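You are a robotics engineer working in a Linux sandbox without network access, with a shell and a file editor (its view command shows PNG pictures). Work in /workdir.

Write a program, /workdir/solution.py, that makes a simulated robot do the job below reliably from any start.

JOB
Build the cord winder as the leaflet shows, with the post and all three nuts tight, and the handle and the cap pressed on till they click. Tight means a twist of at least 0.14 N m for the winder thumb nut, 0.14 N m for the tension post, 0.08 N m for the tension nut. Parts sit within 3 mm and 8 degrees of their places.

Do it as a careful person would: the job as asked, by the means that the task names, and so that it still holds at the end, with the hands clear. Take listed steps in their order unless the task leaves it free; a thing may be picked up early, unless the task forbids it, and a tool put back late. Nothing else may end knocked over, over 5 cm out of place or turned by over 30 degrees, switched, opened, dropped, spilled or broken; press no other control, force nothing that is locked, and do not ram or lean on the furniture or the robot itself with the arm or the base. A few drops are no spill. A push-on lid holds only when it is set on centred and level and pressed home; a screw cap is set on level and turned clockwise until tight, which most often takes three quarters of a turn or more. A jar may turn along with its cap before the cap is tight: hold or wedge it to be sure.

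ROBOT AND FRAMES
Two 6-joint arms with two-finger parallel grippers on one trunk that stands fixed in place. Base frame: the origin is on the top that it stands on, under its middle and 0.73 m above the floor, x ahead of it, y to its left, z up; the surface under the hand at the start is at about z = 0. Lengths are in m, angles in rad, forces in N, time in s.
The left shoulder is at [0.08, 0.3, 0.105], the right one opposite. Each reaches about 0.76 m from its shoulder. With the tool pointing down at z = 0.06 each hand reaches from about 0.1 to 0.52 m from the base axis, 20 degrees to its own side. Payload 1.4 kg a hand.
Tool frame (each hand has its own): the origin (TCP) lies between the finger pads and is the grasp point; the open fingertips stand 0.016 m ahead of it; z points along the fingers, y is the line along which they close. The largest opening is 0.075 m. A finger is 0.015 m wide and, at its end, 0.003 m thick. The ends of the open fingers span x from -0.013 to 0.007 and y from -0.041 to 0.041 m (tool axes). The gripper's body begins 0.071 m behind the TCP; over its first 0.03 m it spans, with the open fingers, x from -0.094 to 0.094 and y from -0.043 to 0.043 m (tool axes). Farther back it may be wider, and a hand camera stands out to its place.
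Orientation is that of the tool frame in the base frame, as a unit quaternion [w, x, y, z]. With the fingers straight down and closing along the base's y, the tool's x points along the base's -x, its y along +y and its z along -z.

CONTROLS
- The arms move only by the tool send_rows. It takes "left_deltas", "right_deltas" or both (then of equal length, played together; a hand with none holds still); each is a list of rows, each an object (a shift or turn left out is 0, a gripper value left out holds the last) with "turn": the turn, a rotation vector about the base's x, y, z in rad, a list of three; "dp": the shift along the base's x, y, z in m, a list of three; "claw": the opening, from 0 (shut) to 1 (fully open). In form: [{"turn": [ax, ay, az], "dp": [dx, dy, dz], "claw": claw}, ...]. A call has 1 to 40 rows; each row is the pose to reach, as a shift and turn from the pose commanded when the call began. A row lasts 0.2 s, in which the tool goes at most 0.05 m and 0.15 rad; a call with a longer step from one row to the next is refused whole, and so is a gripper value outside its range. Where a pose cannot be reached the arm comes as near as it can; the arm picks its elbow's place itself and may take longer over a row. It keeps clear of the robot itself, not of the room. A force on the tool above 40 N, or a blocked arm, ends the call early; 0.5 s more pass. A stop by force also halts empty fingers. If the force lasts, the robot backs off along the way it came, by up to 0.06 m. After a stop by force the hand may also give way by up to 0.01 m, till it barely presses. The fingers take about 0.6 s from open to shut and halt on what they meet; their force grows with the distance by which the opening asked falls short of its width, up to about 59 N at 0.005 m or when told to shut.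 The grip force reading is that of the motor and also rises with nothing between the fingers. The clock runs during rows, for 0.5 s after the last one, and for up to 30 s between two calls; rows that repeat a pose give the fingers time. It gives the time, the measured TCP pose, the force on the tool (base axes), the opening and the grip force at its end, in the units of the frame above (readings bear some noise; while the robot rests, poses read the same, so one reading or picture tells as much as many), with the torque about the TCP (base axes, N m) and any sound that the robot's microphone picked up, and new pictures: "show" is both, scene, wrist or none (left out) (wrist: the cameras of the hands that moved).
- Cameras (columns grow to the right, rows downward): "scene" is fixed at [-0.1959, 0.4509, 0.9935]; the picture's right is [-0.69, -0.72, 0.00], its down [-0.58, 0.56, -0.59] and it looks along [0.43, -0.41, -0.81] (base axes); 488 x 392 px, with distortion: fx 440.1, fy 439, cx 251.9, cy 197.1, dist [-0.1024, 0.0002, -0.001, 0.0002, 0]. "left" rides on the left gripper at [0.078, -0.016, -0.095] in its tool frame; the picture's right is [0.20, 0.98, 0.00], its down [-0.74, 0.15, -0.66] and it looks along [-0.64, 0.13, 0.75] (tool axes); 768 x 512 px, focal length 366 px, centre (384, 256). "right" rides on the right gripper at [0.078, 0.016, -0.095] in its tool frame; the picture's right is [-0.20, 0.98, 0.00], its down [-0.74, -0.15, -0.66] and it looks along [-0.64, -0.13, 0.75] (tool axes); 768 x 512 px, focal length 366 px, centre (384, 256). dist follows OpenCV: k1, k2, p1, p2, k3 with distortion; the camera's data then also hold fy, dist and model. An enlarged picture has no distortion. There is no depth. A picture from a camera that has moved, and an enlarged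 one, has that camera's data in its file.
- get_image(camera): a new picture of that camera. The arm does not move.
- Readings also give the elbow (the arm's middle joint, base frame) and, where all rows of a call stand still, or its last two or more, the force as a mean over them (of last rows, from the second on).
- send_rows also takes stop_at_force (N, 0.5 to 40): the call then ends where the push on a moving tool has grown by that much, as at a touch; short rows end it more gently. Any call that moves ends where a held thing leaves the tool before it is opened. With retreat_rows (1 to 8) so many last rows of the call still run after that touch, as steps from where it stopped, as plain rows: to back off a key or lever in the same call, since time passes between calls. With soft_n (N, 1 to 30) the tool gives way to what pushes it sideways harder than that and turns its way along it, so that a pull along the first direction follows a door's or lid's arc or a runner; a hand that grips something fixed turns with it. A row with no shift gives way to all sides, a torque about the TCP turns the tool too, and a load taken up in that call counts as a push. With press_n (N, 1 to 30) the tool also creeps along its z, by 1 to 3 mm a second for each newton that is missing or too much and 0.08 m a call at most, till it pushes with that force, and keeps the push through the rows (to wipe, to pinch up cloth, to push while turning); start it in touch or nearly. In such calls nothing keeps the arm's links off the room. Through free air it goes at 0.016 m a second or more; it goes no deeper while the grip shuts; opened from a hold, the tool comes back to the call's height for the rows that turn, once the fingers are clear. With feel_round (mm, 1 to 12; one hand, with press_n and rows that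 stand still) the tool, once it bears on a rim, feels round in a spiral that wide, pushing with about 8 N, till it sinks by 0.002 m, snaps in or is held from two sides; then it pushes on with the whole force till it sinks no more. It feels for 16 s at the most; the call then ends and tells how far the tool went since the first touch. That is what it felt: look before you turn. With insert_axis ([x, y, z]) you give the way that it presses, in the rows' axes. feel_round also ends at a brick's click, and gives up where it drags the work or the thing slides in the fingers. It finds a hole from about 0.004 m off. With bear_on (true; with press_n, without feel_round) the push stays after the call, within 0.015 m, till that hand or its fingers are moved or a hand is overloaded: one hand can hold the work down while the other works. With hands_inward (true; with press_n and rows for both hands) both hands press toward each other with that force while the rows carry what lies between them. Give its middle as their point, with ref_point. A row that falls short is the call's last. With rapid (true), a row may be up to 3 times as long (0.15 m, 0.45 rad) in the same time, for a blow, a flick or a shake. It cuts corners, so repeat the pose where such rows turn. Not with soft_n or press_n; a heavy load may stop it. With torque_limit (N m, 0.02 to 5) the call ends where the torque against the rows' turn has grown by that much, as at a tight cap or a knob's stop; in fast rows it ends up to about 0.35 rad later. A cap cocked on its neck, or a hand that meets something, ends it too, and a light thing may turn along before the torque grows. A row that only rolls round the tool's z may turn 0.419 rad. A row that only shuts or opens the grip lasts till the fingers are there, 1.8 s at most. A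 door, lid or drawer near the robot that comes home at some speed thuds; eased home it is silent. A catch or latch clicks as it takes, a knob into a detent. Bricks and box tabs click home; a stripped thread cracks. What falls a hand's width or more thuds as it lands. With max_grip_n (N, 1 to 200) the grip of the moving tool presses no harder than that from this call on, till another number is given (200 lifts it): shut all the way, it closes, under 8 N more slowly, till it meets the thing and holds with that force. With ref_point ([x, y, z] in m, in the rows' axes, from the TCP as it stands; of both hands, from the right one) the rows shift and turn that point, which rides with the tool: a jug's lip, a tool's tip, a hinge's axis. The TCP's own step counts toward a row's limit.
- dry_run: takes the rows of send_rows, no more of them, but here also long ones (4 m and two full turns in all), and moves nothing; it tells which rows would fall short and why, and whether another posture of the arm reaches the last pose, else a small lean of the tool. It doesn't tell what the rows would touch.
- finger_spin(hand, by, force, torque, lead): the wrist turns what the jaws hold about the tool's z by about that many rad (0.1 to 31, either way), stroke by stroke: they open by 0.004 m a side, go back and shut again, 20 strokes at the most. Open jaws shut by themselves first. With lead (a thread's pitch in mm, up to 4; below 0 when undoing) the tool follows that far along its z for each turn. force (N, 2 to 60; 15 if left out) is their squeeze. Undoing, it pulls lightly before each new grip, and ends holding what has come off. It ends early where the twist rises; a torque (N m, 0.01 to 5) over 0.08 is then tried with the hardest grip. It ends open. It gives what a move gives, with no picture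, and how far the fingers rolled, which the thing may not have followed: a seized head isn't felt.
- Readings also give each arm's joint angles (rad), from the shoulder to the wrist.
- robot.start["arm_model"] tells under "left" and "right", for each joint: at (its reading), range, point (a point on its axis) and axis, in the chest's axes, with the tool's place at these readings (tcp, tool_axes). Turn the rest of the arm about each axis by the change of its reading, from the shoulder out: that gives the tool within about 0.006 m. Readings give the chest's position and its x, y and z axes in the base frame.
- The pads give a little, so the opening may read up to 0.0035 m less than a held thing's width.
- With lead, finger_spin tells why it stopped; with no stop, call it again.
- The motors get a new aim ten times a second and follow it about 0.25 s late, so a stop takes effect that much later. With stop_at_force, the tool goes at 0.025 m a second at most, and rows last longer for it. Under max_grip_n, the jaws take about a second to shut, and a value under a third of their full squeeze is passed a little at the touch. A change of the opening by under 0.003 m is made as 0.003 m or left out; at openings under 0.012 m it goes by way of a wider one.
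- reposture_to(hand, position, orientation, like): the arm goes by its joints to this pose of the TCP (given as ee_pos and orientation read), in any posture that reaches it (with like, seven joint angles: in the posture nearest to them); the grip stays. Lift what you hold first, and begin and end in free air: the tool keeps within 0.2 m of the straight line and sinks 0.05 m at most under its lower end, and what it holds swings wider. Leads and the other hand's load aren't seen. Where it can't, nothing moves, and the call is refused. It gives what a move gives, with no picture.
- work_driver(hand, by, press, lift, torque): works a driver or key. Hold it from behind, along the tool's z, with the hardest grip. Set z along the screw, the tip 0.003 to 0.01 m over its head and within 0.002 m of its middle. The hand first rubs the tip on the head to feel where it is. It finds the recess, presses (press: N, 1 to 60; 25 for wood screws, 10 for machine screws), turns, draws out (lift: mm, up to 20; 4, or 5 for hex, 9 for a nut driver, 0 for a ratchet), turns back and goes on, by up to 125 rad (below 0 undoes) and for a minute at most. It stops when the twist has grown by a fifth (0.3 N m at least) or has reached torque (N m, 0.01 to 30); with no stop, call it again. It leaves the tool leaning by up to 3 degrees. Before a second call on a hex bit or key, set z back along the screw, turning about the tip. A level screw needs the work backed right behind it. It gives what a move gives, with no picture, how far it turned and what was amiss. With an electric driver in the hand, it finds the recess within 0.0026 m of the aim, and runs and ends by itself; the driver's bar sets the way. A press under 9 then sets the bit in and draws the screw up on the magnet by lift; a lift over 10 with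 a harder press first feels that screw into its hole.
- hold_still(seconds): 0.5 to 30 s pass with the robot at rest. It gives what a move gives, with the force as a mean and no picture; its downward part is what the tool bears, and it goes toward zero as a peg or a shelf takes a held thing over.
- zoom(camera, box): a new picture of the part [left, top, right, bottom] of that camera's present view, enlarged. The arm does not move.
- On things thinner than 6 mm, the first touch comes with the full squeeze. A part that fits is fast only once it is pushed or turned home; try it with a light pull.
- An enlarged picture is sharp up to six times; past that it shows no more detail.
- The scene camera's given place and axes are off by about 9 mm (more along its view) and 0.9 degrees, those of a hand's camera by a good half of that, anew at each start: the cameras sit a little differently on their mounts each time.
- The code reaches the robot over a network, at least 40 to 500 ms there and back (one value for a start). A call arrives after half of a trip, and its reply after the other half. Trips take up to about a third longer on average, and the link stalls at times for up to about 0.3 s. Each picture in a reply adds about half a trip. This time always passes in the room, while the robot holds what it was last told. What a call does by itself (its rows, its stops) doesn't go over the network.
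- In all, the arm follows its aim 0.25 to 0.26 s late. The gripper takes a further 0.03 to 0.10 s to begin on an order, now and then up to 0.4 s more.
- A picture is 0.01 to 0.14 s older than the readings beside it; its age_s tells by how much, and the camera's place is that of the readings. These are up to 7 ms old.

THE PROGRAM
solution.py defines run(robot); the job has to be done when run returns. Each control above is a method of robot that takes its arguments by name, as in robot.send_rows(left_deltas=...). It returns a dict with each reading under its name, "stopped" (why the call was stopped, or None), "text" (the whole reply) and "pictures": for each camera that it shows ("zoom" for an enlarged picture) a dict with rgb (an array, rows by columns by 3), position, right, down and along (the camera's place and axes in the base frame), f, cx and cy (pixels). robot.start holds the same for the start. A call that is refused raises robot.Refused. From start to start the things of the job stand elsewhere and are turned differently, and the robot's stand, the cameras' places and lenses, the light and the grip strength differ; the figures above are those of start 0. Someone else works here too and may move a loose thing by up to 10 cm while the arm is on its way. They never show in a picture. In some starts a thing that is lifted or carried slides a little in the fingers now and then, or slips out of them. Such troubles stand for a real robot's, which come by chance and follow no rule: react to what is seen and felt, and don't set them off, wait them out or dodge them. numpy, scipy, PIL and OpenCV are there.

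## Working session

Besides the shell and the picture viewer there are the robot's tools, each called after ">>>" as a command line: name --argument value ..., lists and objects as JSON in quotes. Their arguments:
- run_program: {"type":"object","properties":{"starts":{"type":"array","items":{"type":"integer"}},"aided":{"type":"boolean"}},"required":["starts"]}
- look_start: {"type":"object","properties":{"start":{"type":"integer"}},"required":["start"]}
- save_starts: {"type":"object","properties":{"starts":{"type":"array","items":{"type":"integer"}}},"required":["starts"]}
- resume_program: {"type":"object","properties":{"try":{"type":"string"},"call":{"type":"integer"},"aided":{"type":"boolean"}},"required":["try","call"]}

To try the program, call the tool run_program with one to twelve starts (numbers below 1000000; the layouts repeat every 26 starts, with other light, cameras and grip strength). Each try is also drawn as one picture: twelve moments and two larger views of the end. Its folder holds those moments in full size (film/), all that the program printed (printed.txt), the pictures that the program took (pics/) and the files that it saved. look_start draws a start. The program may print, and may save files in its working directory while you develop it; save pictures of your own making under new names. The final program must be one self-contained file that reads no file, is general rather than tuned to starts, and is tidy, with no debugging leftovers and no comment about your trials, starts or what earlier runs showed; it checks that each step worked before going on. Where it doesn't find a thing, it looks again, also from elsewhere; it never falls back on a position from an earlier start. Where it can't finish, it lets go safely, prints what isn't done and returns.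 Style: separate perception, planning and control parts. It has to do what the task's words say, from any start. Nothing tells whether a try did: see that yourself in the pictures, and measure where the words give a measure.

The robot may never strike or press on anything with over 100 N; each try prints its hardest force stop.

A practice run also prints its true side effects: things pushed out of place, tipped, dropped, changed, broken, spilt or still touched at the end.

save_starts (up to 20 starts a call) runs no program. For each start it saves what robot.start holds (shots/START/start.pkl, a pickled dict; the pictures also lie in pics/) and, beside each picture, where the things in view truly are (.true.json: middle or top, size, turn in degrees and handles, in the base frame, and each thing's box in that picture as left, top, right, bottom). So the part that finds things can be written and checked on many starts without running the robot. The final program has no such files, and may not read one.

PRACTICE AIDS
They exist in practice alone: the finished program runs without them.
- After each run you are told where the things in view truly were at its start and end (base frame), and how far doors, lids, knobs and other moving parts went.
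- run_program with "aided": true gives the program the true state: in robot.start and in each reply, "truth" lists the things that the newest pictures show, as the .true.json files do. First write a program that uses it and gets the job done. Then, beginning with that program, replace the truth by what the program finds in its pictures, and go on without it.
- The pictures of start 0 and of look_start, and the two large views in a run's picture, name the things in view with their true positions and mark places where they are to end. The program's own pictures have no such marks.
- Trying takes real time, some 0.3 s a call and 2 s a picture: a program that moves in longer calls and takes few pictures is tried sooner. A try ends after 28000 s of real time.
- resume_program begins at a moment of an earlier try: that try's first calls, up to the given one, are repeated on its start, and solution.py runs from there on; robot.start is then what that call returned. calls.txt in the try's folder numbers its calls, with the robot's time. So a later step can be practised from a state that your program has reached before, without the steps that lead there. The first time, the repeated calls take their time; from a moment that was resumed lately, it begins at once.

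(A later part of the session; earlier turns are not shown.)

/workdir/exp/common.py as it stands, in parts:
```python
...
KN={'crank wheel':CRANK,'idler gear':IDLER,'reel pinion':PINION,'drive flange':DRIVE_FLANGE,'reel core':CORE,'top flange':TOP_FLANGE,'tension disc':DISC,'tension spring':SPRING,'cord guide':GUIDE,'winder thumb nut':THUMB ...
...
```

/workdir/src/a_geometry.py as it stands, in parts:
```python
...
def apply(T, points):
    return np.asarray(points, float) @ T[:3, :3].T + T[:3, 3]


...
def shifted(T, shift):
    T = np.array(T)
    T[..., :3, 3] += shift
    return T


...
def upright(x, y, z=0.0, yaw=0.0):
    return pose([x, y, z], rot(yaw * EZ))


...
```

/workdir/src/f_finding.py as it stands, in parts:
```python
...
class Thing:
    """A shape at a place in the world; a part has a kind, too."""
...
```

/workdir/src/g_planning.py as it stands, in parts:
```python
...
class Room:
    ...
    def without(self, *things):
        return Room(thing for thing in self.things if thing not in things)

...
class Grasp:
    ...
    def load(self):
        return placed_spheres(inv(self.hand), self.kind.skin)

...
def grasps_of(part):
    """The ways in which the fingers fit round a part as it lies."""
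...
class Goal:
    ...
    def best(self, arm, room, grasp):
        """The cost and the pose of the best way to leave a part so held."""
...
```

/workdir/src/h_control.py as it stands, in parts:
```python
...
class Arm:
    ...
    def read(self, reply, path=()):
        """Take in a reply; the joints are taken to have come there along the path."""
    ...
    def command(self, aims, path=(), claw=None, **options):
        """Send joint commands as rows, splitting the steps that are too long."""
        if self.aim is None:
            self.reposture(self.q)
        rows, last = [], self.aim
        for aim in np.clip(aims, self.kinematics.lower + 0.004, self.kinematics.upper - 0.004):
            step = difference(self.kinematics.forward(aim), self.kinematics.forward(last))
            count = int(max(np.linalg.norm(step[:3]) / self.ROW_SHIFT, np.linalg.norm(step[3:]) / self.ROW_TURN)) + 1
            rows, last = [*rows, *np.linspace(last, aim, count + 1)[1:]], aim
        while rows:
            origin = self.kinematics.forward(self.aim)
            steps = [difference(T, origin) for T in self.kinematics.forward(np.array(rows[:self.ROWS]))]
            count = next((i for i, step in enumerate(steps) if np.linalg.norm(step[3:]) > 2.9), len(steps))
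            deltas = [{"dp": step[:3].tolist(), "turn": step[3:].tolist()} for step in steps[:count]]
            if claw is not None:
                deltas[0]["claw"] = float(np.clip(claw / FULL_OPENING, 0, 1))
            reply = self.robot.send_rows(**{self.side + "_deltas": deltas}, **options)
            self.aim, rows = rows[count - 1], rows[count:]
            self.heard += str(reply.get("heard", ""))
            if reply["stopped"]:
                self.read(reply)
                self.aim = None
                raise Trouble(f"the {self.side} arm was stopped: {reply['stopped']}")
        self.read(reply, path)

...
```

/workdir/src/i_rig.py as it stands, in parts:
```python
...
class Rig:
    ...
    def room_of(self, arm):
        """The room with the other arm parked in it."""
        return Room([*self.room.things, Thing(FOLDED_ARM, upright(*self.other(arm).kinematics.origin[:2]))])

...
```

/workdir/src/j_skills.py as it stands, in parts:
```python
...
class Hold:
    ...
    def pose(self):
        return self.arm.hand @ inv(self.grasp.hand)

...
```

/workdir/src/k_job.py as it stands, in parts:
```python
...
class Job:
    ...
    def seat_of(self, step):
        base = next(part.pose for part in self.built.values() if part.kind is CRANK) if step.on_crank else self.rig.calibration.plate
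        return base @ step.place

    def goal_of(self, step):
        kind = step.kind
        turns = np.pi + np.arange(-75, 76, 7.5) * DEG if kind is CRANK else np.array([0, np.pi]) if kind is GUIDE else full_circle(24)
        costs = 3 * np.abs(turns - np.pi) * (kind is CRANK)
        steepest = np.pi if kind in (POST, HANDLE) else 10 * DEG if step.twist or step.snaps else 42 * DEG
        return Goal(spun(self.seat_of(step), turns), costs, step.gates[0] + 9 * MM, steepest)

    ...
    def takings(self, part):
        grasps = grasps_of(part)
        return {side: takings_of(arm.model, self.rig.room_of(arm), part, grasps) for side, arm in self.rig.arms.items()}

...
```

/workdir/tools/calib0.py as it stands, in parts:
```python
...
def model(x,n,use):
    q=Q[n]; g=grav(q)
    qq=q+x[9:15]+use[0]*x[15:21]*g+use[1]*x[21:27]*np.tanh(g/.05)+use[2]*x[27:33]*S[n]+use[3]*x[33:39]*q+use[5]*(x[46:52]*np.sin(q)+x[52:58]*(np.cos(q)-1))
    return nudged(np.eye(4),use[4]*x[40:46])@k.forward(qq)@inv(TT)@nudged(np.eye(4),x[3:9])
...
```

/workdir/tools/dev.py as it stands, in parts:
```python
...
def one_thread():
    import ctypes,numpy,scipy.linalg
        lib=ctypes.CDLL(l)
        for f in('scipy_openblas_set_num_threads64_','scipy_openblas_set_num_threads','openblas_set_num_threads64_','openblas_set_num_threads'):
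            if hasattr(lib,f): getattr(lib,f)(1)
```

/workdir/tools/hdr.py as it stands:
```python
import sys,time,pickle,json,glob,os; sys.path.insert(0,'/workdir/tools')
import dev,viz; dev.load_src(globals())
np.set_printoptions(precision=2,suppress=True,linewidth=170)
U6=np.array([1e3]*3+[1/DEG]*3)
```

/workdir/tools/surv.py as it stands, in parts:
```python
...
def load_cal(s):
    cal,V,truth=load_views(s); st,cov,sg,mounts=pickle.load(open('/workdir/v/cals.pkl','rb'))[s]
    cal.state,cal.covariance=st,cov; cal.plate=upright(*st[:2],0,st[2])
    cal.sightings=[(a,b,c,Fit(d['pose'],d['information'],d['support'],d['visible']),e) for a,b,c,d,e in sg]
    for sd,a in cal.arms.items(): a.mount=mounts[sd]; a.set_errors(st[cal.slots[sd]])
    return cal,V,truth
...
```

```bash
cd /workdir && cat exp/common.py exp/e8.py tools/dev.py tools/fake.py tools/surv.py tools/useexp.sh tools/viz.py tools/data.py tools/mont.py
```

```text
import time, pickle, traceback
KN={'crank wheel':CRANK,'idler gear':IDLER,'reel pinion':PINION,'drive flange':DRIVE_FLANGE,'reel core':CORE,'top flange':TOP_FLANGE,'tension disc':DISC,'tension spring':SPRING,'cord guide':GUIDE,'winder thumb nut':THUMB_NUT,'idler cap':CAP,'crank handle':HANDLE,'tension post':POST,'tension nut':TENSION_NUT}
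def startup(robot):
    import os
    s=int(os.getcwd().split('start')[-1])%26
    rig=Rig(robot); rig.fold(); cal=rig.calibration; views=[]
    for arm in rig.arms.values():
        new=rig.first_views(arm); views+=new
        todo=new
        for rnd in range(2): todo=[v for v in todo if not sight_plate(cal,v)]
        if arm.side=='right':
            stand=find_leaflet(views); rig.room.things+=[Thing(LEAFLET,stand@LEAFLET_FACE),Thing(BEHIND_LEAFLET,stand)]
            rig.room.things.append(Thing(Mesh(box(215,700,-35,150,0,170)),stand))
            low=Thing(Mesh(box(-400,900,-900,900,0,70)),np.eye(4)); plate=Thing(PLATE,cal.plate); rig.room.things+=[low,plate]
        views+=rig.calibrate(arm,6)
    cal.anchor(); plate.pose=cal.plate; rig.room.things.remove(low)
    stand=find_leaflet(views[:10]); rig.board=Thing(BOARD,find_board(views)); rig.room.things.append(rig.board)
    truth=pickle.load(open('/workdir/v/truth.pkl','rb'))[s]
    tb=[upright(*th['centre'][:2],0,th['yaw']*DEG) for th in truth if 'board' in th['name']][0]; G=rig.board.pose@inv(tb)
    parts=[]
    for th in truth:
        k=KN.get(th['name'])
        if k:
            T=pose(rotation=rot(EX*(180-th['tilt'] if k is DISC else th['tilt'])*DEG)); T=shifted(T,apply(G,th['centre'])-apply(T,k.mesh.centre)); parts.append(Thing(k.mesh,T,k)); parts[-1].truth=th
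    rig.room.things+=parts; rig.plate=plate; rig.G=G; rig.stand=stand
    return rig,parts,views
def nearest_arm(rig,p): return min(rig.arms.values(),key=lambda a:np.linalg.norm(a.kinematics.origin[:2]-p[:2]))
import os
class DEV:
    U6=np.array([1e3]*3+[1/DEG]*3); robot=None
    def say(*a): print(*[np.round(x,2) if isinstance(x,(float,np.ndarray)) else x for x in a],flush=True)
    def true(arm,kind,near):
        c=[th for th in arm.reply.get('truth',[]) if KN.get(th['name']) is kind]
        return min(c,key=lambda th:np.linalg.norm(th['centre']-near)) if c else None
    def tz(hold):
        m=apply(hold.pose,hold.kind.mesh.centre); th=DEV.true(hold.arm,hold.kind,m)
        return '' if th is None else 'true mid z %.0f est %.1f tilt %d yaw %d'%(th['centre'][2]*1e3,m[2]*1e3,th['tilt'],th['yaw'])
    def gate(hold,gate,k,e0,e1): DEV.say('  gate %.1f try %d'%(gate*1e3,k),(e0*1e3).round(1),(e1*1e3).round(1),hold.arm.force,DEV.tz(hold))
    def hover(hold,seat,planned): DEV.say('  hover lean %.0f gap %.1f'%(hold.grasp.lean/DEG,hold.arm.gap*1e3),(difference(seat,planned)*DEV.U6).round(1),DEV.tz(hold))
def find(self,step):
    rig=self.rig; want=step.place[2,2]
    part=min([p for p in self.loose if p.kind is step.kind],key=lambda p:-p.pose[2,2]*want)
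    inspect(rig,part); return part
Job.find=find
def inspect(rig,part):
    avoid=[]
    for i in range(3):
        arm=rig.working if rig.working and np.linalg.norm((part.middle-rig.working.kinematics.origin)[:2])<.45 else rig.nearest_arm(part.middle)
        lying=abs(part.pose[2,2])<.5
        v=rig.look_at(arm,part.middle,part.mesh.size,avoid,part.pose[:3,2] if lying and part.kind.blind else None)
        th=DEV.true(arm,part.kind,part.middle)
        if th and np.linalg.norm(apply(rig.G,th['centre'])-part.middle)>.012 and np.linalg.norm(apply(rig.G,th['centre'])-part.middle)<.11 and part.kind is not DISC:
            print('  (moved)'); part.pose=shifted(part.pose,apply(rig.G,th['centre'])-part.middle)
        pic=arm.enlarged(v,part.middle,part.mesh.size+.016)
        f=search_part(v,pic,part.kind,part.middle,.016,rig.room.without(part).things)[0]
        DEV.robot.note('part',name=part.kind.name,id=id(part),truth=th or part.truth,side=arm.side,q=v.q,lag=v.lag,gap=v.gap,camera=v.camera,fit=f.pose,support=f.support)
        if f.support>.35: part.pose=v.camera@f.pose
        if part.kind.reversible and part.pose[2,2]<-.5: part.pose=part.pose@part.kind.flip
        print(' inspect',part.kind.name,'sup %.2f tilt %.1f z %.1f'%(f.support,tilt_of(part.pose)/DEG,part.kind.bottom(part.pose)*1e3))
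        if f.support>.35 and not(part.kind.blind and abs(bore_contrast(pic,part.kind,f.pose)[1])<.3): return
        avoid.append(unit(v.camera[:3,3]-part.middle))
def regrasp(job,step,part,seat):
    rig=job.rig; part.pose=shifted(seat,(step.gates[0]-4*MM)*EZ*(step.twist>0)+4*MM*EZ*step.snaps)
    best=[]
    for arm in rig.arms.values():
        T=[t for t in takings_of(arm.model,rig.room_of(arm),part,[g for g in grasps_of(part) if g.lean<.02]) ]
        best+=T[:1]
    t=min(best,key=lambda t:t.cost); arm=rig.arms[t.arm.side]; rig.use(arm); H=part.pose@t.grasp.hand
    rig.travel(arm,arm.model.solve(shifted(H,.035*EZ)),t.gap); arm.glide(H,7*MM); arm.grip(20); rig.room.things.remove(part)
    return Hold(rig,arm,part,t.grasp)
def mz(arm): return np.array(arm.reply[arm.side+'_moment'])
def screw(job,step,hold,seat,mode):
    rig,arm=job.rig,hold.arm; axis=seat[:3,3]; kind=step.kind
    H=arm.hand; H=turned(H,swing_between(H[:3,2],-EZ)); H[:3,3]=axis+(kind.waists[0,1]+(2*MM if kind is not POST else 4*MM)+.016)*EZ
    gap=hold.grasp.width+7*MM
    arcs=screwing_arcs(rig.body(arm,gap),H,axis,1*MM); lo,hi=min(arcs,key=lambda a:max(a[0],-a[1])); DEV.say(' arcs',np.array(arcs),mode)
    H0=arm.hand; H0=turned(H0,swing_between(H0[:3,2],-EZ)); H0[:2,3]=axis[:2]
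    if mode=='spin':
        for k in range(4):
            r=DEV.robot.finger_spin(hand=arm.side,by=31,force=15,torque=step.twist*1.5,lead=1); arm.read(r); arm.aim=None
            DEV.say('  spin',{k:v for k,v in r.items() if not k.startswith(('left','right','chest','text','truth','pic'))},(arm.hand[:3,3]-H[:3,3])*1e3,DEV.tz(hold))
            arm.set_gap(gap); arm.glide(pose(H[:3,3],turned(arm.hand,swing_between(arm.hand[:3,2],-EZ))[:3,:3]))
        return
    arm.grip(10); arm.circle(H0,axis,0,hi,2.5); DEV.say('  back',DEV.tz(hold),arm.force,mz(arm)); last=None; same=0
    for k in range(22):
        arm.circle(H0 if k==0 else H,axis,hi,lo,2.5 if k<2 else 1); th=DEV.true(arm,kind,axis)
        DEV.say('  stroke',k,DEV.tz(hold),arm.force,mz(arm),((arm.aim-arm.q)*1e3).round(0),'gap %.1f'%(arm.gap*1e3),arm.heard)
        same=same+1 if th and last is not None and abs(wrap((th['yaw']-last)*DEG))<.3 else 0; last=th and th['yaw']
        if same: break
        arm.relax(); arm.set_gap(gap); arm.circle(H,axis,lo,hi); arm.grip(10)
    arm.relax(); arm.set_gap(gap); arm.circle(H,axis,lo,(lo+hi)/2); arm.grip(200)
    for M in (.05,.1,.15,.2,.25,.3)+((.4,.5,.65,.8,1,1.3) if mode=='strip' else ()):
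        a0=azimuth(arm.hand[:3,0])
        for j in range(2): arm.exert(axis,moment=-M*EZ)
        DEV.say('  twist',M,'turned %.1f'%(wrap(azimuth(arm.hand[:3,0])-a0)/DEG),DEV.tz(hold),arm.force,mz(arm),arm.heard)
def do(job,step,mode):
    rig=job.rig; print(step.name,flush=True)
    hold,seat=job.put_on(step); part=hold.part; DEV.say('  on',DEV.tz(hold),hold.arm.force,hold.arm.heard)
    if (step.twist or step.snaps) and hold.grasp.lean>12*DEG:
        hold.let_go(.035); DEV.say('  released',DEV.tz(hold)); hold=regrasp(job,step,part,seat); DEV.say('  regrasped',DEV.tz(hold))
    if step.snaps: hold.press_home(); DEV.say('  pressed',DEV.tz(hold))
    if step.twist: screw(job,step,hold,seat,mode)
    arm=hold.arm; hold.let_go(max(.03,step.gates[0]-.012)); part.pose=seat; job.built[step]=part
    v=rig.look(arm); sh=rig.misplacement(v); S=sh@(job.seat_of(step)@upright(0,0,0,0) if not step.kind.sides else seat); pic=arm.enlarged(v,part.middle,part.mesh.size+.012)
    f=fit_seated(v,pic,step.kind,S,rig.room.without(part).things); th=DEV.true(arm,step.kind,part.middle)
    DEV.say('  after sup %.2f vis %.2f'%(f.support,f.visible),(difference(v.camera@f.pose,S)*DEV.U6).round(1),th and (th['foot_top_z'],th['tilt']))
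    DEV.robot.note('after',name=step.kind.name,truth=th,side=arm.side,q=v.q,lag=v.lag,gap=v.gap,camera=v.camera,fit=f.pose,S=S)
    part.pose=upright(*job.seat_of(step)[:3,3],azimuth((v.camera@f.pose)[:3,0])) if step.place[2,2]>0 else job.seat_of(step)
def leaflet(rig,stand):
    F=stand@LEAFLET_FACE
    arm=rig.nearest_arm(apply(F,[.05,.05,0])); v=rig.look_at(arm,apply(F,[.05,.06,0])*[.8,.9,1],.06,[heading(azimuth(stand[:3,1]))])
    for x,y in[(-170,35),(-50,35),(50,35),(160,35),(-170,105),(-50,105),(50,105),(160,105)]: arm.enlarged(v,apply(F,[x*MM,y*MM,0]),.045)
def run(robot):
    DEV.robot=robot=dev.Recorder(robot); np.set_printoptions(suppress=True,linewidth=200); n=int(os.getcwd().split('start')[-1])
    rig,parts,views=startup(robot); cal=rig.calibration; del views; job=Job(rig)
    robot.note('cal',state=cal.state,cov=cal.covariance,mounts={s:a.mount for s,a in cal.arms.items()},board=rig.board.pose)
    todo,mode=PLAN[n]
    try:
        if mode=='leaflet': leaflet(rig,rig.stand)
        for p in parts:
            if level_under([rig.plate],p.middle)>0: inspect(rig,p); job.set_aside(p,job.takings(p),[min(p.kind.rests,key=lambda r:p.kind.apart(-p.pose[2,:3],-r[2,:3]))],cal.plate[:3,3])
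        for i in todo: do(job,STEPS[i],mode)
    except Exception: traceback.print_exc(limit=-3)
    print('cpu',time.process_time())
A=list(range(10)); B=list(range(10,16))
PLAN={0:(A,'leaflet'),2:(B,'own'),3:(B,'spin'),4:([5,9]+B,'strip'),7:(A,'own'),9:(A,'spin'),10:(B,'own'),11:([0,6,7,8,9]+B,'own')}
# development helpers (not part of the solution)
import glob, pickle, time, os, sys
def load_src(g, upto=None):
    for f in sorted(glob.glob('/workdir/src/*.py')):
        if upto and os.path.basename(f)[0]>upto: break
        exec(compile(open(f).read(), f, 'exec'), g)
class Recorder:
    def __init__(s, robot):
        s._r=robot; s.start=robot.start; s.Refused=robot.Refused; s._f=open('log.pkl','wb'); s._t=time.time(); s._n=0
        s._dump('start',{},robot.start)
    def _dump(s,name,kw,r):
        d={k:v for k,v in r.items() if k!='pictures'}
        d['pictures']={c:{k:v for k,v in p.items() if k!='rgb'} for c,p in r.get('pictures',{}).items()}
        pickle.dump((s._n,name,kw,d,time.time()-s._t),s._f); s._f.flush(); s._n+=1
    def note(s,tag,**kw):
        pickle.dump((s._n-1,'note:'+tag,kw,{},time.time()-s._t),s._f); s._f.flush()
    def __getattr__(s,name):
        fn=getattr(s._r,name)
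        def call(**kw):
            try: r=fn(**kw)
            except s.Refused as e:
                s._dump(name,kw,{'text':'REFUSED '+str(e)}); raise
            s._dump(name,kw,r); return r
        return call
def read_log(run):
    out=[]; f=open(run+'/log.pkl','rb')
    while True:
        try: out.append(pickle.load(f))
        except EOFError: return out
def pic_files(run):
    """(call index, camera) -> png file, by order."""
    L=read_log(run); out={}
    for cam in ('left','right','scene','zoom'):
        files=sorted(glob.glob(run+f'/pics/*_{cam}.png'),key=lambda f:int(os.path.basename(f).split('_')[0]))
        calls=[n for n,name,kw,r,t in L if cam in r.get('pictures',{})]
        if len(files)!=len(calls): print('picture count differs',cam,len(files),len(calls))
        for n,f in zip(calls,files): out[n,cam]=f
    return out
def load_pic(run,n,cam,L=None,F=None):
    import cv2
    L=L or read_log(run); F=F or pic_files(run)
    r=next(r for m,name,kw,r,t in L if m==n and not name.startswith('note'))
    p=dict(r['pictures'][cam]); p['rgb']=cv2.imread(F[n,cam])[:,:,::-1].copy()
    return p
def one_thread():
    import ctypes,numpy,scipy.linalg
        lib=ctypes.CDLL(l)
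        for f in('scipy_openblas_set_num_threads64_','scipy_openblas_set_num_threads','openblas_set_num_threads64_','openblas_set_num_threads'):
            if hasattr(lib,f): getattr(lib,f)(1)
# offline check of the code path with a kinematic stand-in for the robot
exec(open('/workdir/tools/hdr.py').read()); exec(open('tools/surv.py').read())
cal,V,truth=load_cal(int(sys.argv[2])); st=pickle.load(open('shots/0/start.pkl','rb'))
class Fake:
    Refused=ValueError
    def __init__(s): s.start=st; s.k={sd:Kinematics(sd,st) for sd in('left','right')}; s.T={sd:k.forward(k.from_reply(st)) for sd,k in s.k.items()}; s.rows=0; s.gap=dict(left=.075,right=.075); s.calls=0
    def rep(s):
        r=dict(stopped=None,text='',clock=1); s.calls+=1
        for sd,k in s.k.items():
            q=k.inverse(s.T[sd]); assert k.margin(q)>0,q; a=np.zeros(7); a[k.REAL_JOINTS]=q*k.signs+k.ZERO; x,y,z,w=Rotation.from_matrix(s.T[sd][:3,:3]).as_quat()
            r.update({sd+'_joint angles':a,sd+'_orientation':[w,x,y,z],sd+'_ee_pos':s.T[sd][:3,3],sd+'_finger_gap':s.gap[sd],sd+'_contact_force':[0,0,0],sd+'_moment':[0,0,0]})
        return r
    def reposture_to(s,hand,position,orientation): w,x,y,z=orientation; s.T[hand]=pose(position,Rotation.from_quat([x,y,z,w]).as_matrix()); return s.rep()
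    def send_rows(s,**kw):
        for sd in s.k:
            rows=kw.get(sd+'_deltas')
            if rows:
                assert len(rows)<=40; T0=s.T[sd]; s.rows+=len(rows); s.gap[sd]=(rows[0]['claw'] or s.gap[sd]/.075*.6)*.075 if 'claw' in rows[0] else s.gap[sd]
                for r in rows:
                    T=nudged(T0,np.r_[r['dp'],r['turn']]); d=difference(T,s.T[sd]); assert np.linalg.norm(d[:3])<.05 and np.linalg.norm(d[3:])<.15,d; s.T[sd]=T
        return s.rep()
    def get_image(s,camera): return dict(pictures={camera:st['pictures'][camera]})
    def zoom(s,camera,box): return dict(pictures={'zoom':st['pictures'][camera]})
    def note(s,tag,**kw):
        if tag in('trouble','noview','end'): print(tag,kw)
exec(open('exp/common.py').read()); exec(open(sys.argv[1]).read())
F=Fake(); dev.Recorder=lambda r:r; os.getcwd=lambda:'start'+sys.argv[2]
fit_mount=lambda v:(v[0].arm.mount,.7)
def sight_plate(c,v):
    if c.plate is None: c.plate=cal.plate; c.state[:3]=cal.state[:3]
    return True
th={t['name']:t for t in truth}; up=lambda t:upright(*t['centre'][:2],0,t['yaw']*DEG)
find_leaflet=lambda v:up(th['cord winder leaflet']); find_board=lambda v:up(th['winder parts board'])
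dev.one_thread()
def fake_fit(v,T): return Fit(inv(v.camera)@T,np.eye(6),.8,1,1)
def search_part(v,pic,kind,point,r,things):
    p=min((t for t in RIG.room.things if t.kind is kind),key=lambda t:np.linalg.norm(t.middle-point)); return [fake_fit(v,p.pose)]
refit_part=lambda v,pic,part,r,th:fake_fit(v,part.pose)
fit_load=lambda v,pic,k,h:Fit(inv(v.arm.mount)@inv(h),np.eye(6),.8,1,1)
fit_in_view=lambda v,m,T,*a,**k:fake_fit(v,T)
fit_seated=lambda v,pic,k,S,th,play=1:fake_fit(v,S); bore_contrast=lambda *a:(0,1); Calibration.add=lambda *a:None
if len(sys.argv)>4: PLAN[int(sys.argv[2])]=(eval(sys.argv[4]),'own')
Hold.is_held=lambda s:True
_st=startup
def startup(r):
    global RIG; o=_st(r); RIG=o[0]; return o
Fake.finger_spin=lambda s,**k:s.rep()
import cProfile,pstats; pr=cProfile.Profile(); pr.enable(); run(F); pr.disable(); print(F.calls,F.rows); pstats.Stats(pr).sort_stats('cumtime').print_stats(int(sys.argv[3]))
def load_views(s,run='007'):
    run=f'/workdir/runs/{run}_start{s}'; L=dev.read_log(run); F=dev.pic_files(run)
    start=dict(L[0][3]); start['pictures']={c:dev.load_pic(run,0,c,L,F) for c in('left','right')}
    cal=Calibration(start); V=[]; truth={}
    qp={sd:a.kinematics.from_reply(start) for sd,a in cal.arms.items()}; lag={sd:np.zeros(6) for sd in qp}
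    for n,name,kw,r,t in L:
        if 'left_ee_pos' in r:
            for sd,a in cal.arms.items():
                q=a.kinematics.from_reply(r); lag[sd]=np.clip(lag[sd]-(q-qp[sd])/TrueArm.PLAY,-1,1); qp[sd]=q
                if sd in r.get('pictures',{}):
                    v=View(a,q,lag[sd],r[sd+'_finger_gap'],Picture(dev.load_pic(run,n,sd,L,F))); v.n=n; v.tiles=lambda n=n:[dev.load_pic(run,n+i,'zoom',L,F) for i in(1,2,3,4)]; V.append(v)
        tr=r.get('truth')
        if tr:
            for th in (tr if isinstance(tr,list) else sum(tr.values(),[])): truth[th['name'],tuple(th['centre'])]=th
    return cal,V,list(truth.values())
def load_cal(s):
    cal,V,truth=load_views(s); st,cov,sg,mounts=pickle.load(open('/workdir/v/cals.pkl','rb'))[s]
    cal.state,cal.covariance=st,cov; cal.plate=upright(*st[:2],0,st[2])
    cal.sightings=[(a,b,c,Fit(d['pose'],d['information'],d['support'],d['visible']),e) for a,b,c,d,e in sg]
    for sd,a in cal.arms.items(): a.mount=mounts[sd]; a.set_errors(st[cal.slots[sd]])
    return cal,V,truth
NAMES={'crank wheel':'crank','idler gear':'idler','reel pinion':'pinion','drive flange':'dflange','reel core':'core','top flange':'tflange','tension disc':'disc','tension spring':'spring','cord guide':'guide','winder thumb nut':'nut','idler cap':'cap','crank handle':'handle','tension post':'post','tension nut':'tnut'}
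#!/bin/bash
cat > /workdir/solution.py <<F
import sys; sys.path.insert(0,'/workdir/tools')
import dev; dev.one_thread(); dev.load_src(globals())
F
cat "$@" >> /workdir/solution.py
import cv2, numpy as np, os
def overlay(g,pic,items,gamma=0.7,scale=1,others=(),count=700,crop=None):
    im=(255*(pic.rgb[:,:,::-1]/255.)**gamma).astype(np.uint8)
    allpx=[]
    for it in items:
        mesh,T=it[:2]
        e=g['Edges'](pic,mesh,T,others,count)
        if len(e): allpx.append((e.drawn(T)[0],it[2] if len(it)>2 else (0,255,0)))
    x0=y0=0
    if crop is not None and allpx:
        P=np.vstack([p for p,c in allpx]); c=(P.min(0)+P.max(0))/2; h=max(np.ptp(P,axis=0).max()/2*1.25,20)
        x0,y0=c-h; scale=crop/(2*h)
        im=cv2.warpAffine(im,np.array([[scale,0,-x0*scale],[0,scale,-y0*scale]]),(crop,crop),flags=cv2.INTER_CUBIC)
    elif scale!=1:
        im=cv2.warpAffine(im,np.array([[scale,0,0],[0,scale,0]],float),(int(pic.width*scale),int(pic.height*scale)),flags=cv2.INTER_CUBIC)
    im=np.ascontiguousarray(im)
    for P,c in allpx:
        for p in (P-[x0,y0])*scale:
            x,y=int(round(p[0])),int(round(p[1]))
            if 0<=x<im.shape[1] and 0<=y<im.shape[0]: im[y,x]=c; im[y,min(x+1,im.shape[1]-1)]=c
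    return im
def sheet(ims,out,cols,labels=None):
    if os.path.exists(out): os.remove(out)
    h=max(i.shape[0] for i in ims); w=max(i.shape[1] for i in ims)
    M=np.zeros(((len(ims)+cols-1)//cols*h,cols*w,3),np.uint8)
    for k,i in enumerate(ims):
        i=np.ascontiguousarray(i)
        if labels: cv2.putText(i,str(labels[k]),(3,12),0,0.42,(0,255,255),1)
        M[k//cols*h:k//cols*h+i.shape[0],k%cols*w:k%cols*w+i.shape[1]]=i
    cv2.imwrite(out,M)
# loading noted views of parts from runs
def run_views(run,tags=('note:part',)):
    L=dev.read_log(run); F=dev.pic_files(run); start=dict(L[0][3])
    for c in start['pictures']: start['pictures'][c]['rgb']=np.zeros((512,768,3),np.uint8)
    cal=Calibration(start); c=[kw for n,name,kw,r,t in L if name=='note:cal'][0]
    cal.state=c['state']; cal.covariance=c['cov']; cal.plate=upright(*cal.state[:2],0,cal.state[2])
    for s,a in cal.arms.items(): a.set_errors(cal.state[cal.slots[s]]); a.mount=c['mounts'][s]
    things=[Thing(PLATE,cal.plate),Thing(BOARD,c['board'])]
    for n,name,kw,r,t in L:
        if name in tags and (n,'zoom') in F:
            v=View(copy.copy(cal.arms[kw['side']]),kw['q'],kw['lag'],kw['gap'],None)
            v.arm.camera=lambda q,lag,C=kw['camera']:C
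            v.load=lambda run=run,n=n,L=L,F=F:Picture(dev.load_pic(run,n,'zoom',L,F))
            v.wide=lambda run=run,n=n,L=L,F=F,s=kw['side']:Picture(dev.load_pic(run,n-1,s,L,F))
            v.kw=kw; v.things=things; v.label=run[-9:]+':'+F[n,'zoom'][-12:-9]
            yield v
KINDS={k.name:k for k in KIT}
import sys, cv2, numpy as np
def mont(files,out,cols=3,scale=1.0,gamma=0.7):
    import os
    if os.path.exists(out): os.remove(out)
    ims=[]
    for f in files:
        im=cv2.imread(f) if isinstance(f,str) else f
        im=(255*(im/255.)**gamma).astype(np.uint8)
        if scale!=1: im=cv2.resize(im,None,fx=scale,fy=scale,interpolation=cv2.INTER_AREA if scale<1 else cv2.INTER_CUBIC)
        if isinstance(f,str): cv2.putText(im,f[-34:],(3,12),0,0.42,(0,255,255),1)
        ims.append(im)
    h=max(i.shape[0] for i in ims); w=max(i.shape[1] for i in ims)
    rows=(len(ims)+cols-1)//cols
    M=np.zeros((rows*h,cols*w,3),np.uint8)
    for k,i in enumerate(ims):
        M[k//cols*h:k//cols*h+i.shape[0],k%cols*w:k%cols*w+i.shape[1]]=i
    cv2.imwrite(out,M)
if __name__=='__main__':
    mont(sys.argv[4:],sys.argv[1],int(sys.argv[2]),float(sys.argv[3]))
```

```bash
cd /workdir && sed -i "s/d\['support'\],d\['visible'\])/d['support'],d['visible'],1)/" tools/surv.py && time python3 tools/fake.py exp/e8.py 0 0 'range(16)' 2>&1 | grep -v -E "gate|stroke|twist|press |back|after|hover" | head -90
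```

```text
reel pinion
 inspect reel pinion sup 0.80 tilt 0.0 z 0.3
 plan 1.0 ('right', 16)
  on  [0 0 0] 
idler gear
 inspect idler gear sup 0.80 tilt 0.0 z 0.3
 plan 0.5 ('right', 8)
  on  [0 0 0] 
crank wheel
 inspect crank wheel sup 0.80 tilt 0.0 z 0.1
 plan 2.5 ('left', 0)
  on  [0 0 0] 
crank handle
 inspect crank handle sup 0.80 tilt 89.0 z -0.7
 plan 3.0 ('right', 52)
  crank 0.8 1 [ 0.  0. -0. -0. -0.  0.]
  on  [0 0 0] 
  released 
  regrasped 
  pressed 
idler cap
 inspect idler cap sup 0.80 tilt 0.0 z 0.4
 plan 0.6 ('right', 8)
  on  [0 0 0] 
  pressed 
thumb nut on the crank wheel
 inspect thumb nut sup 0.80 tilt 0.0 z 0.0
 plan 2.4 ('right', 8)
  on  [0 0 0] 
 arcs [[-6.3  -2.25]
 [-0.1   4.  ]
 [ 6.15  6.25]] own
  File "/workdir/src/h_control.py", line 84, in follow
    self.command(np.array(aims) + push, path, **options)
    ~~~~~~~~~~~~^^^^^^^^^^^^^^^^^^^^^^^^^^^^^^^^^^^^^^^^
  File "/workdir/src/h_control.py", line 68, in command
    reply = self.robot.send_rows(**{self.side + "_deltas": deltas}, **options)
  File "/workdir/tools/fake.py", line 20, in send_rows
    T=nudged(T0,np.r_[r['dp'],r['turn']]); d=difference(T,s.T[sd]); assert np.linalg.norm(d[:3])<.05 and np.linalg.norm(d[3:])<.15,d; s.T[sd]=T
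                                                                           ^^^^^^^^^^^^^^^^^^^^^^^^^^^^^^^^^^^^^^^^^^^^^^^^^^^^^^^
AssertionError: [ 0.   -0.01 -0.   -0.    0.   -0.25]
cpu 8.059751251
360 2670
         4167492 function calls (4155794 primitive calls) in 7.253 seconds

real	0m8.713s
user	0m7.961s
sys	0m0.219s
```

```bash
cd /workdir && python3 - <<'E'
import re
p='src/h_control.py'; s=open(p).read()
s=s.replace("""            count = int(max(np.linalg.norm(step[:3]) / self.ROW_SHIFT, np.linalg.norm(step[3:]) / self.ROW_TURN)) + 1
""","""            turn = max(np.linalg.norm(step[3:]), np.abs(aim - last).max())
            count = int(max(np.linalg.norm(step[:3]) / self.ROW_SHIFT, turn / self.ROW_TURN)) + 1
""")
open(p,'w').write(s)
p='exp/e8.py'; s=open(p).read()
s=s.replace("        if same: break\n","        if same or k==21: break\n")
open(p,'w').write(s)
E
time python3 tools/fake.py exp/e8.py 0 0 'range(5,16)' 2>&1 | grep -v -E "gate|stroke|twist|press |back|after|hover| on " | head -90
```

```text
 inspect thumb nut sup 0.80 tilt 0.0 z -0.0
 plan 2.4 ('right', 8)
 arcs [[-6.3  -2.25]
 [-0.1   4.  ]
 [ 6.15  6.25]] own
drive flange
 inspect drive flange sup 0.80 tilt 0.0 z 0.3
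 plan 0.6 ('right', 8)
reel core
 inspect reel core sup 0.80 tilt 0.0 z 0.3
 plan 0.7 ('right', 8)
top flange
 inspect top flange sup 0.80 tilt 0.0 z 0.1
 plan 0.6 ('right', 8)
 inspect thumb nut sup 0.80 tilt 0.0 z 12.0
 plan 0.5 ('right', 8)
 arcs [[-6.3  -4.3 ]
 [-2.2   1.95]
 [ 4.05  6.25]] own
tension post
 inspect tension post sup 0.80 tilt 90.0 z 0.0
 plan inf None
 aside tension post right cost 0.6 lean 98 to tilt 90
 inspect tension post sup 0.80 tilt 90.6 z -6.0
 plan inf None
  File "<string>", line 71, in do
  File "/workdir/src/k_job.py", line 119, in put_on
    hold, goal = self.fetch(step)
                 ~~~~~~~~~~^^^^^^
  File "/workdir/src/k_job.py", line 100, in fetch
    raise Trouble(f"the {kind.name} cannot be taken as it lies")
Trouble: the tension post cannot be taken as it lies
cpu 9.16930076
515 4122
         5735325 function calls (5723349 primitive calls) in 8.334 seconds

real	0m9.628s
user	0m9.101s
sys	0m0.233s
```

```bash
cd /workdir && cat > tools/t8.py <<'E'
exec(open('/workdir/tools/hdr.py').read()); exec(open('tools/surv.py').read()); exec(open('exp/common.py').read())
dev.one_thread()
def world(s,built):
    cal,V,truth=load_cal(s); th={t['name']:t for t in truth}; up=lambda t:upright(*t['centre'][:2],0,t['yaw']*DEG)
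    class R: start=pickle.load(open('shots/0/start.pkl','rb'))
    rig=Rig(R); rig.calibration=cal
    for sd,a in rig.arms.items(): a.model=cal.arms[sd]; a.kinematics=a.model.kinematics
    stand=up(th['cord winder leaflet']); rig.room.things+=[Thing(LEAFLET,stand@LEAFLET_FACE),Thing(BEHIND_LEAFLET,stand),Thing(PLATE,cal.plate),Thing(BOARD,up(th['winder parts board']))]
    job=Job(rig)
    for t in pickle.load(open('/workdir/v/truth.pkl','rb'))[s]:
        k=KN.get(t['name'])
        if k:
            T=pose(rotation=rot(EZ*t['yaw']*DEG)@rot(EX*(180-t['tilt'] if k is DISC else t['tilt'])*DEG)); T=shifted(T,t['centre']-apply(T,k.mesh.centre)); rig.room.things.append(Thing(k.mesh,T,k))
    for st in STEPS[:built]:
        p=next(p for p in job.loose if p.kind is st.kind); p.pose=job.seat_of(st)@upright(0,0,0,np.pi*(st.kind is CRANK)); job.built[st]=p
    return rig,job
if __name__=='__main__':
  for s in range(12):
    rig,job=world(s,10); st=STEPS[10]; part=next(p for p in job.loose if p.kind is POST); goal=job.goal_of(st); tk=job.takings(part)
    out=[]
    for arm in rig.arms.values():
        G={}
        for g in grasps_of(part):
            if g.lean<70*DEG: G[g.key]=g
        ok=sorted({round(g.lean/DEG) for g in G.values() if goal.best(arm.model,rig.room_of(arm).without(part),g)[0]<np.inf})
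        out.append((arm.side,'take',sorted({round(t.grasp.lean/DEG) for t in tk[arm.side]})[:4],'leave',ok,'r %.2f'%np.linalg.norm((goal.poses[0,:3,3]-arm.kinematics.origin)[:2])))
    print(s,out)
  print(rig.arms['right'].kinematics.lower,rig.arms['right'].kinematics.upper)
E
python3 tools/t8.py
```

```text
0 [('right', 'take', [53, 58, 66, 74], 'leave', [45, 49, 53, 58], 'r 0.25'), ('left', 'take', [], 'leave', [], 'r 0.54')]
1 [('right', 'take', [], 'leave', [45, 49, 53, 58], 'r 0.38'), ('left', 'take', [], 'leave', [53, 58], 'r 0.55')]
2 [('right', 'take', [], 'leave', [45, 49, 53, 58], 'r 0.38'), ('left', 'take', [], 'leave', [53, 58], 'r 0.57')]
3 [('right', 'take', [66, 74, 82, 90], 'leave', [45, 49, 53, 58], 'r 0.35'), ('left', 'take', [], 'leave', [], 'r 0.69')]
4 [('right', 'take', [122], 'leave', [45, 49, 53, 58], 'r 0.43'), ('left', 'take', [], 'leave', [45, 49, 53, 58], 'r 0.32')]
5 [('right', 'take', [], 'leave', [45, 49, 53, 58], 'r 0.29'), ('left', 'take', [], 'leave', [], 'r 0.70')]
6 [('right', 'take', [74, 82, 90, 98], 'leave', [45, 49, 53, 58], 'r 0.38'), ('left', 'take', [], 'leave', [53, 58], 'r 0.56')]
7 [('right', 'take', [49, 53, 58, 66], 'leave', [45, 49, 53, 58], 'r 0.37'), ('left', 'take', [], 'leave', [53, 58], 'r 0.56')]
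8 [('right', 'take', [74, 82, 90, 98], 'leave', [45, 49, 53, 58], 'r 0.46'), ('left', 'take', [], 'leave', [45, 49, 53, 58], 'r 0.36')]
9 [('right', 'take', [53, 58, 66, 74], 'leave', [45, 49, 53, 58], 'r 0.25'), ('left', 'take', [], 'leave', [], 'r 0.53')]
10 [('right', 'take', [53, 58, 66, 74], 'leave', [45, 49, 53, 58], 'r 0.36'), ('left', 'take', [], 'leave', [53, 58], 'r 0.56')]
11 [('right', 'take', [82, 90, 98, 106], 'leave', [45, 49, 53, 58], 'r 0.38'), ('left', 'take', [], 'leave', [58], 'r 0.57')]
[-2.58 -1.54 -1.54 -3.11 -1.54 -2.06] [ 3.02  2.06  1.48 -0.03  1.54  2.06]
```

```bash
cd /workdir && python3 - <<'E'
import pickle,numpy as np
T=pickle.load(open('v/truth.pkl','rb'))
for s in range(12):
    out=[]
    for t in T[s]:
        c=np.array(t['centre']); r=min(np.hypot(c[0]-.08,c[1]-y) for y in(.3,-.3))
        if t['name'] in('tension post','crank handle') or (r>.5 and t['size'][0]<.15 and 'cone' not in t['name']) or (t['tilt']>2 and 'disc' not in t['name'] and 'leaflet' not in t['name']):
            out.append('%s (%.0f,%.0f,%.0f) r%.2f y%d t%d'%(t['name'].split()[-1],*c*1e3,r,t['yaw'],t['tilt']))
    print(s,'; '.join(out))
print(T[0][0])
E
```

```text
0 handle (137,191,9) r0.12 y-176 t89; post (192,-563,9) r0.29 y-130 t90
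1 flange (312,58,13) r0.34 y-89 t14; spring (564,-107,7) r0.52 y134 t0; guide (666,-284,41) r0.59 y-45 t0; handle (188,127,9) r0.20 y-146 t89; post (695,-231,9) r0.62 y-49 t90; nut (679,-129,7) r0.62 y-86 t0; core (570,-460,22) r0.52 y-1 t0
2 guide (666,-284,41) r0.59 y-45 t0; nut (617,-454,7) r0.56 y-46 t0; handle (85,-71,9) r0.23 y-133 t89; post (714,-215,9) r0.64 y-142 t90; nut (532,-515,7) r0.50 y51 t0
3 guide (666,-426,41) r0.60 y-45 t0; handle (160,-224,9) r0.11 y-92 t89; post (454,-434,21) r0.40 y-2 t90; nut (635,-274,7) r0.56 y155 t0
4 flange (250,145,21) r0.23 y152 t3; handle (346,441,9) r0.30 y-169 t89; post (124,-228,9) r0.08 y-87 t90
5 flange (418,-695,6) r0.52 y-14 t0; core (500,-670,22) r0.56 y164 t0; flange (406,-446,14) r0.36 y-125 t30; handle (291,-33,9) r0.34 y56 t89; post (326,-312,23) r0.25 y105 t90; spring (263,-394,5) r0.21 y99 t90
6 guide (666,-284,41) r0.59 y-45 t0; handle (233,-66,9) r0.28 y154 t89; nut (689,-359,7) r0.61 y-27 t0; post (400,-251,9) r0.32 y-157 t90; flange (641,-484,6) r0.59 y-5 t0; spring (590,-169,19) r0.53 y13 t0
7 core (569,-177,22) r0.50 y73 t0; guide (696,-323,41) r0.62 y-53 t0; nut (491,-116,7) r0.45 y173 t180; handle (119,122,9) r0.18 y-63 t89; post (391,-128,23) r0.36 y27 t90
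8 flange (238,-147,17) r0.22 y169 t23; handle (358,427,9) r0.31 y-55 t89; nut (387,-312,10) r0.31 y165 t45; post (434,-306,9) r0.35 y-107 t90
9 core (198,-578,17) r0.30 y83 t90; handle (329,111,9) r0.31 y13 t89; post (356,-132,9) r0.32 y37 t90
10 flange (744,-226,6) r0.67 y-50 t0; spring (682,-209,7) r0.61 y5 t0; guide (666,-284,41) r0.59 y-45 t0; handle (175,-118,9) r0.21 y38 t89; post (451,-396,9) r0.38 y-126 t90
11 flange (693,-372,6) r0.62 y-133 t0; guide (666,-284,41) r0.59 y-45 t0; nut (475,-192,7) r0.41 y31 t180; handle (204,-119,9) r0.22 y58 t89; post (512,-141,9) r0.46 y-175 t90
{'name': 'crank wheel', 'centre': [0.36, 0.375, 0.031], 'size': [0.096, 0.074, 0.062], 'yaw': 93.0, 'tilt': 0, 'foot_top_z': [0.0, 0.062]}
```

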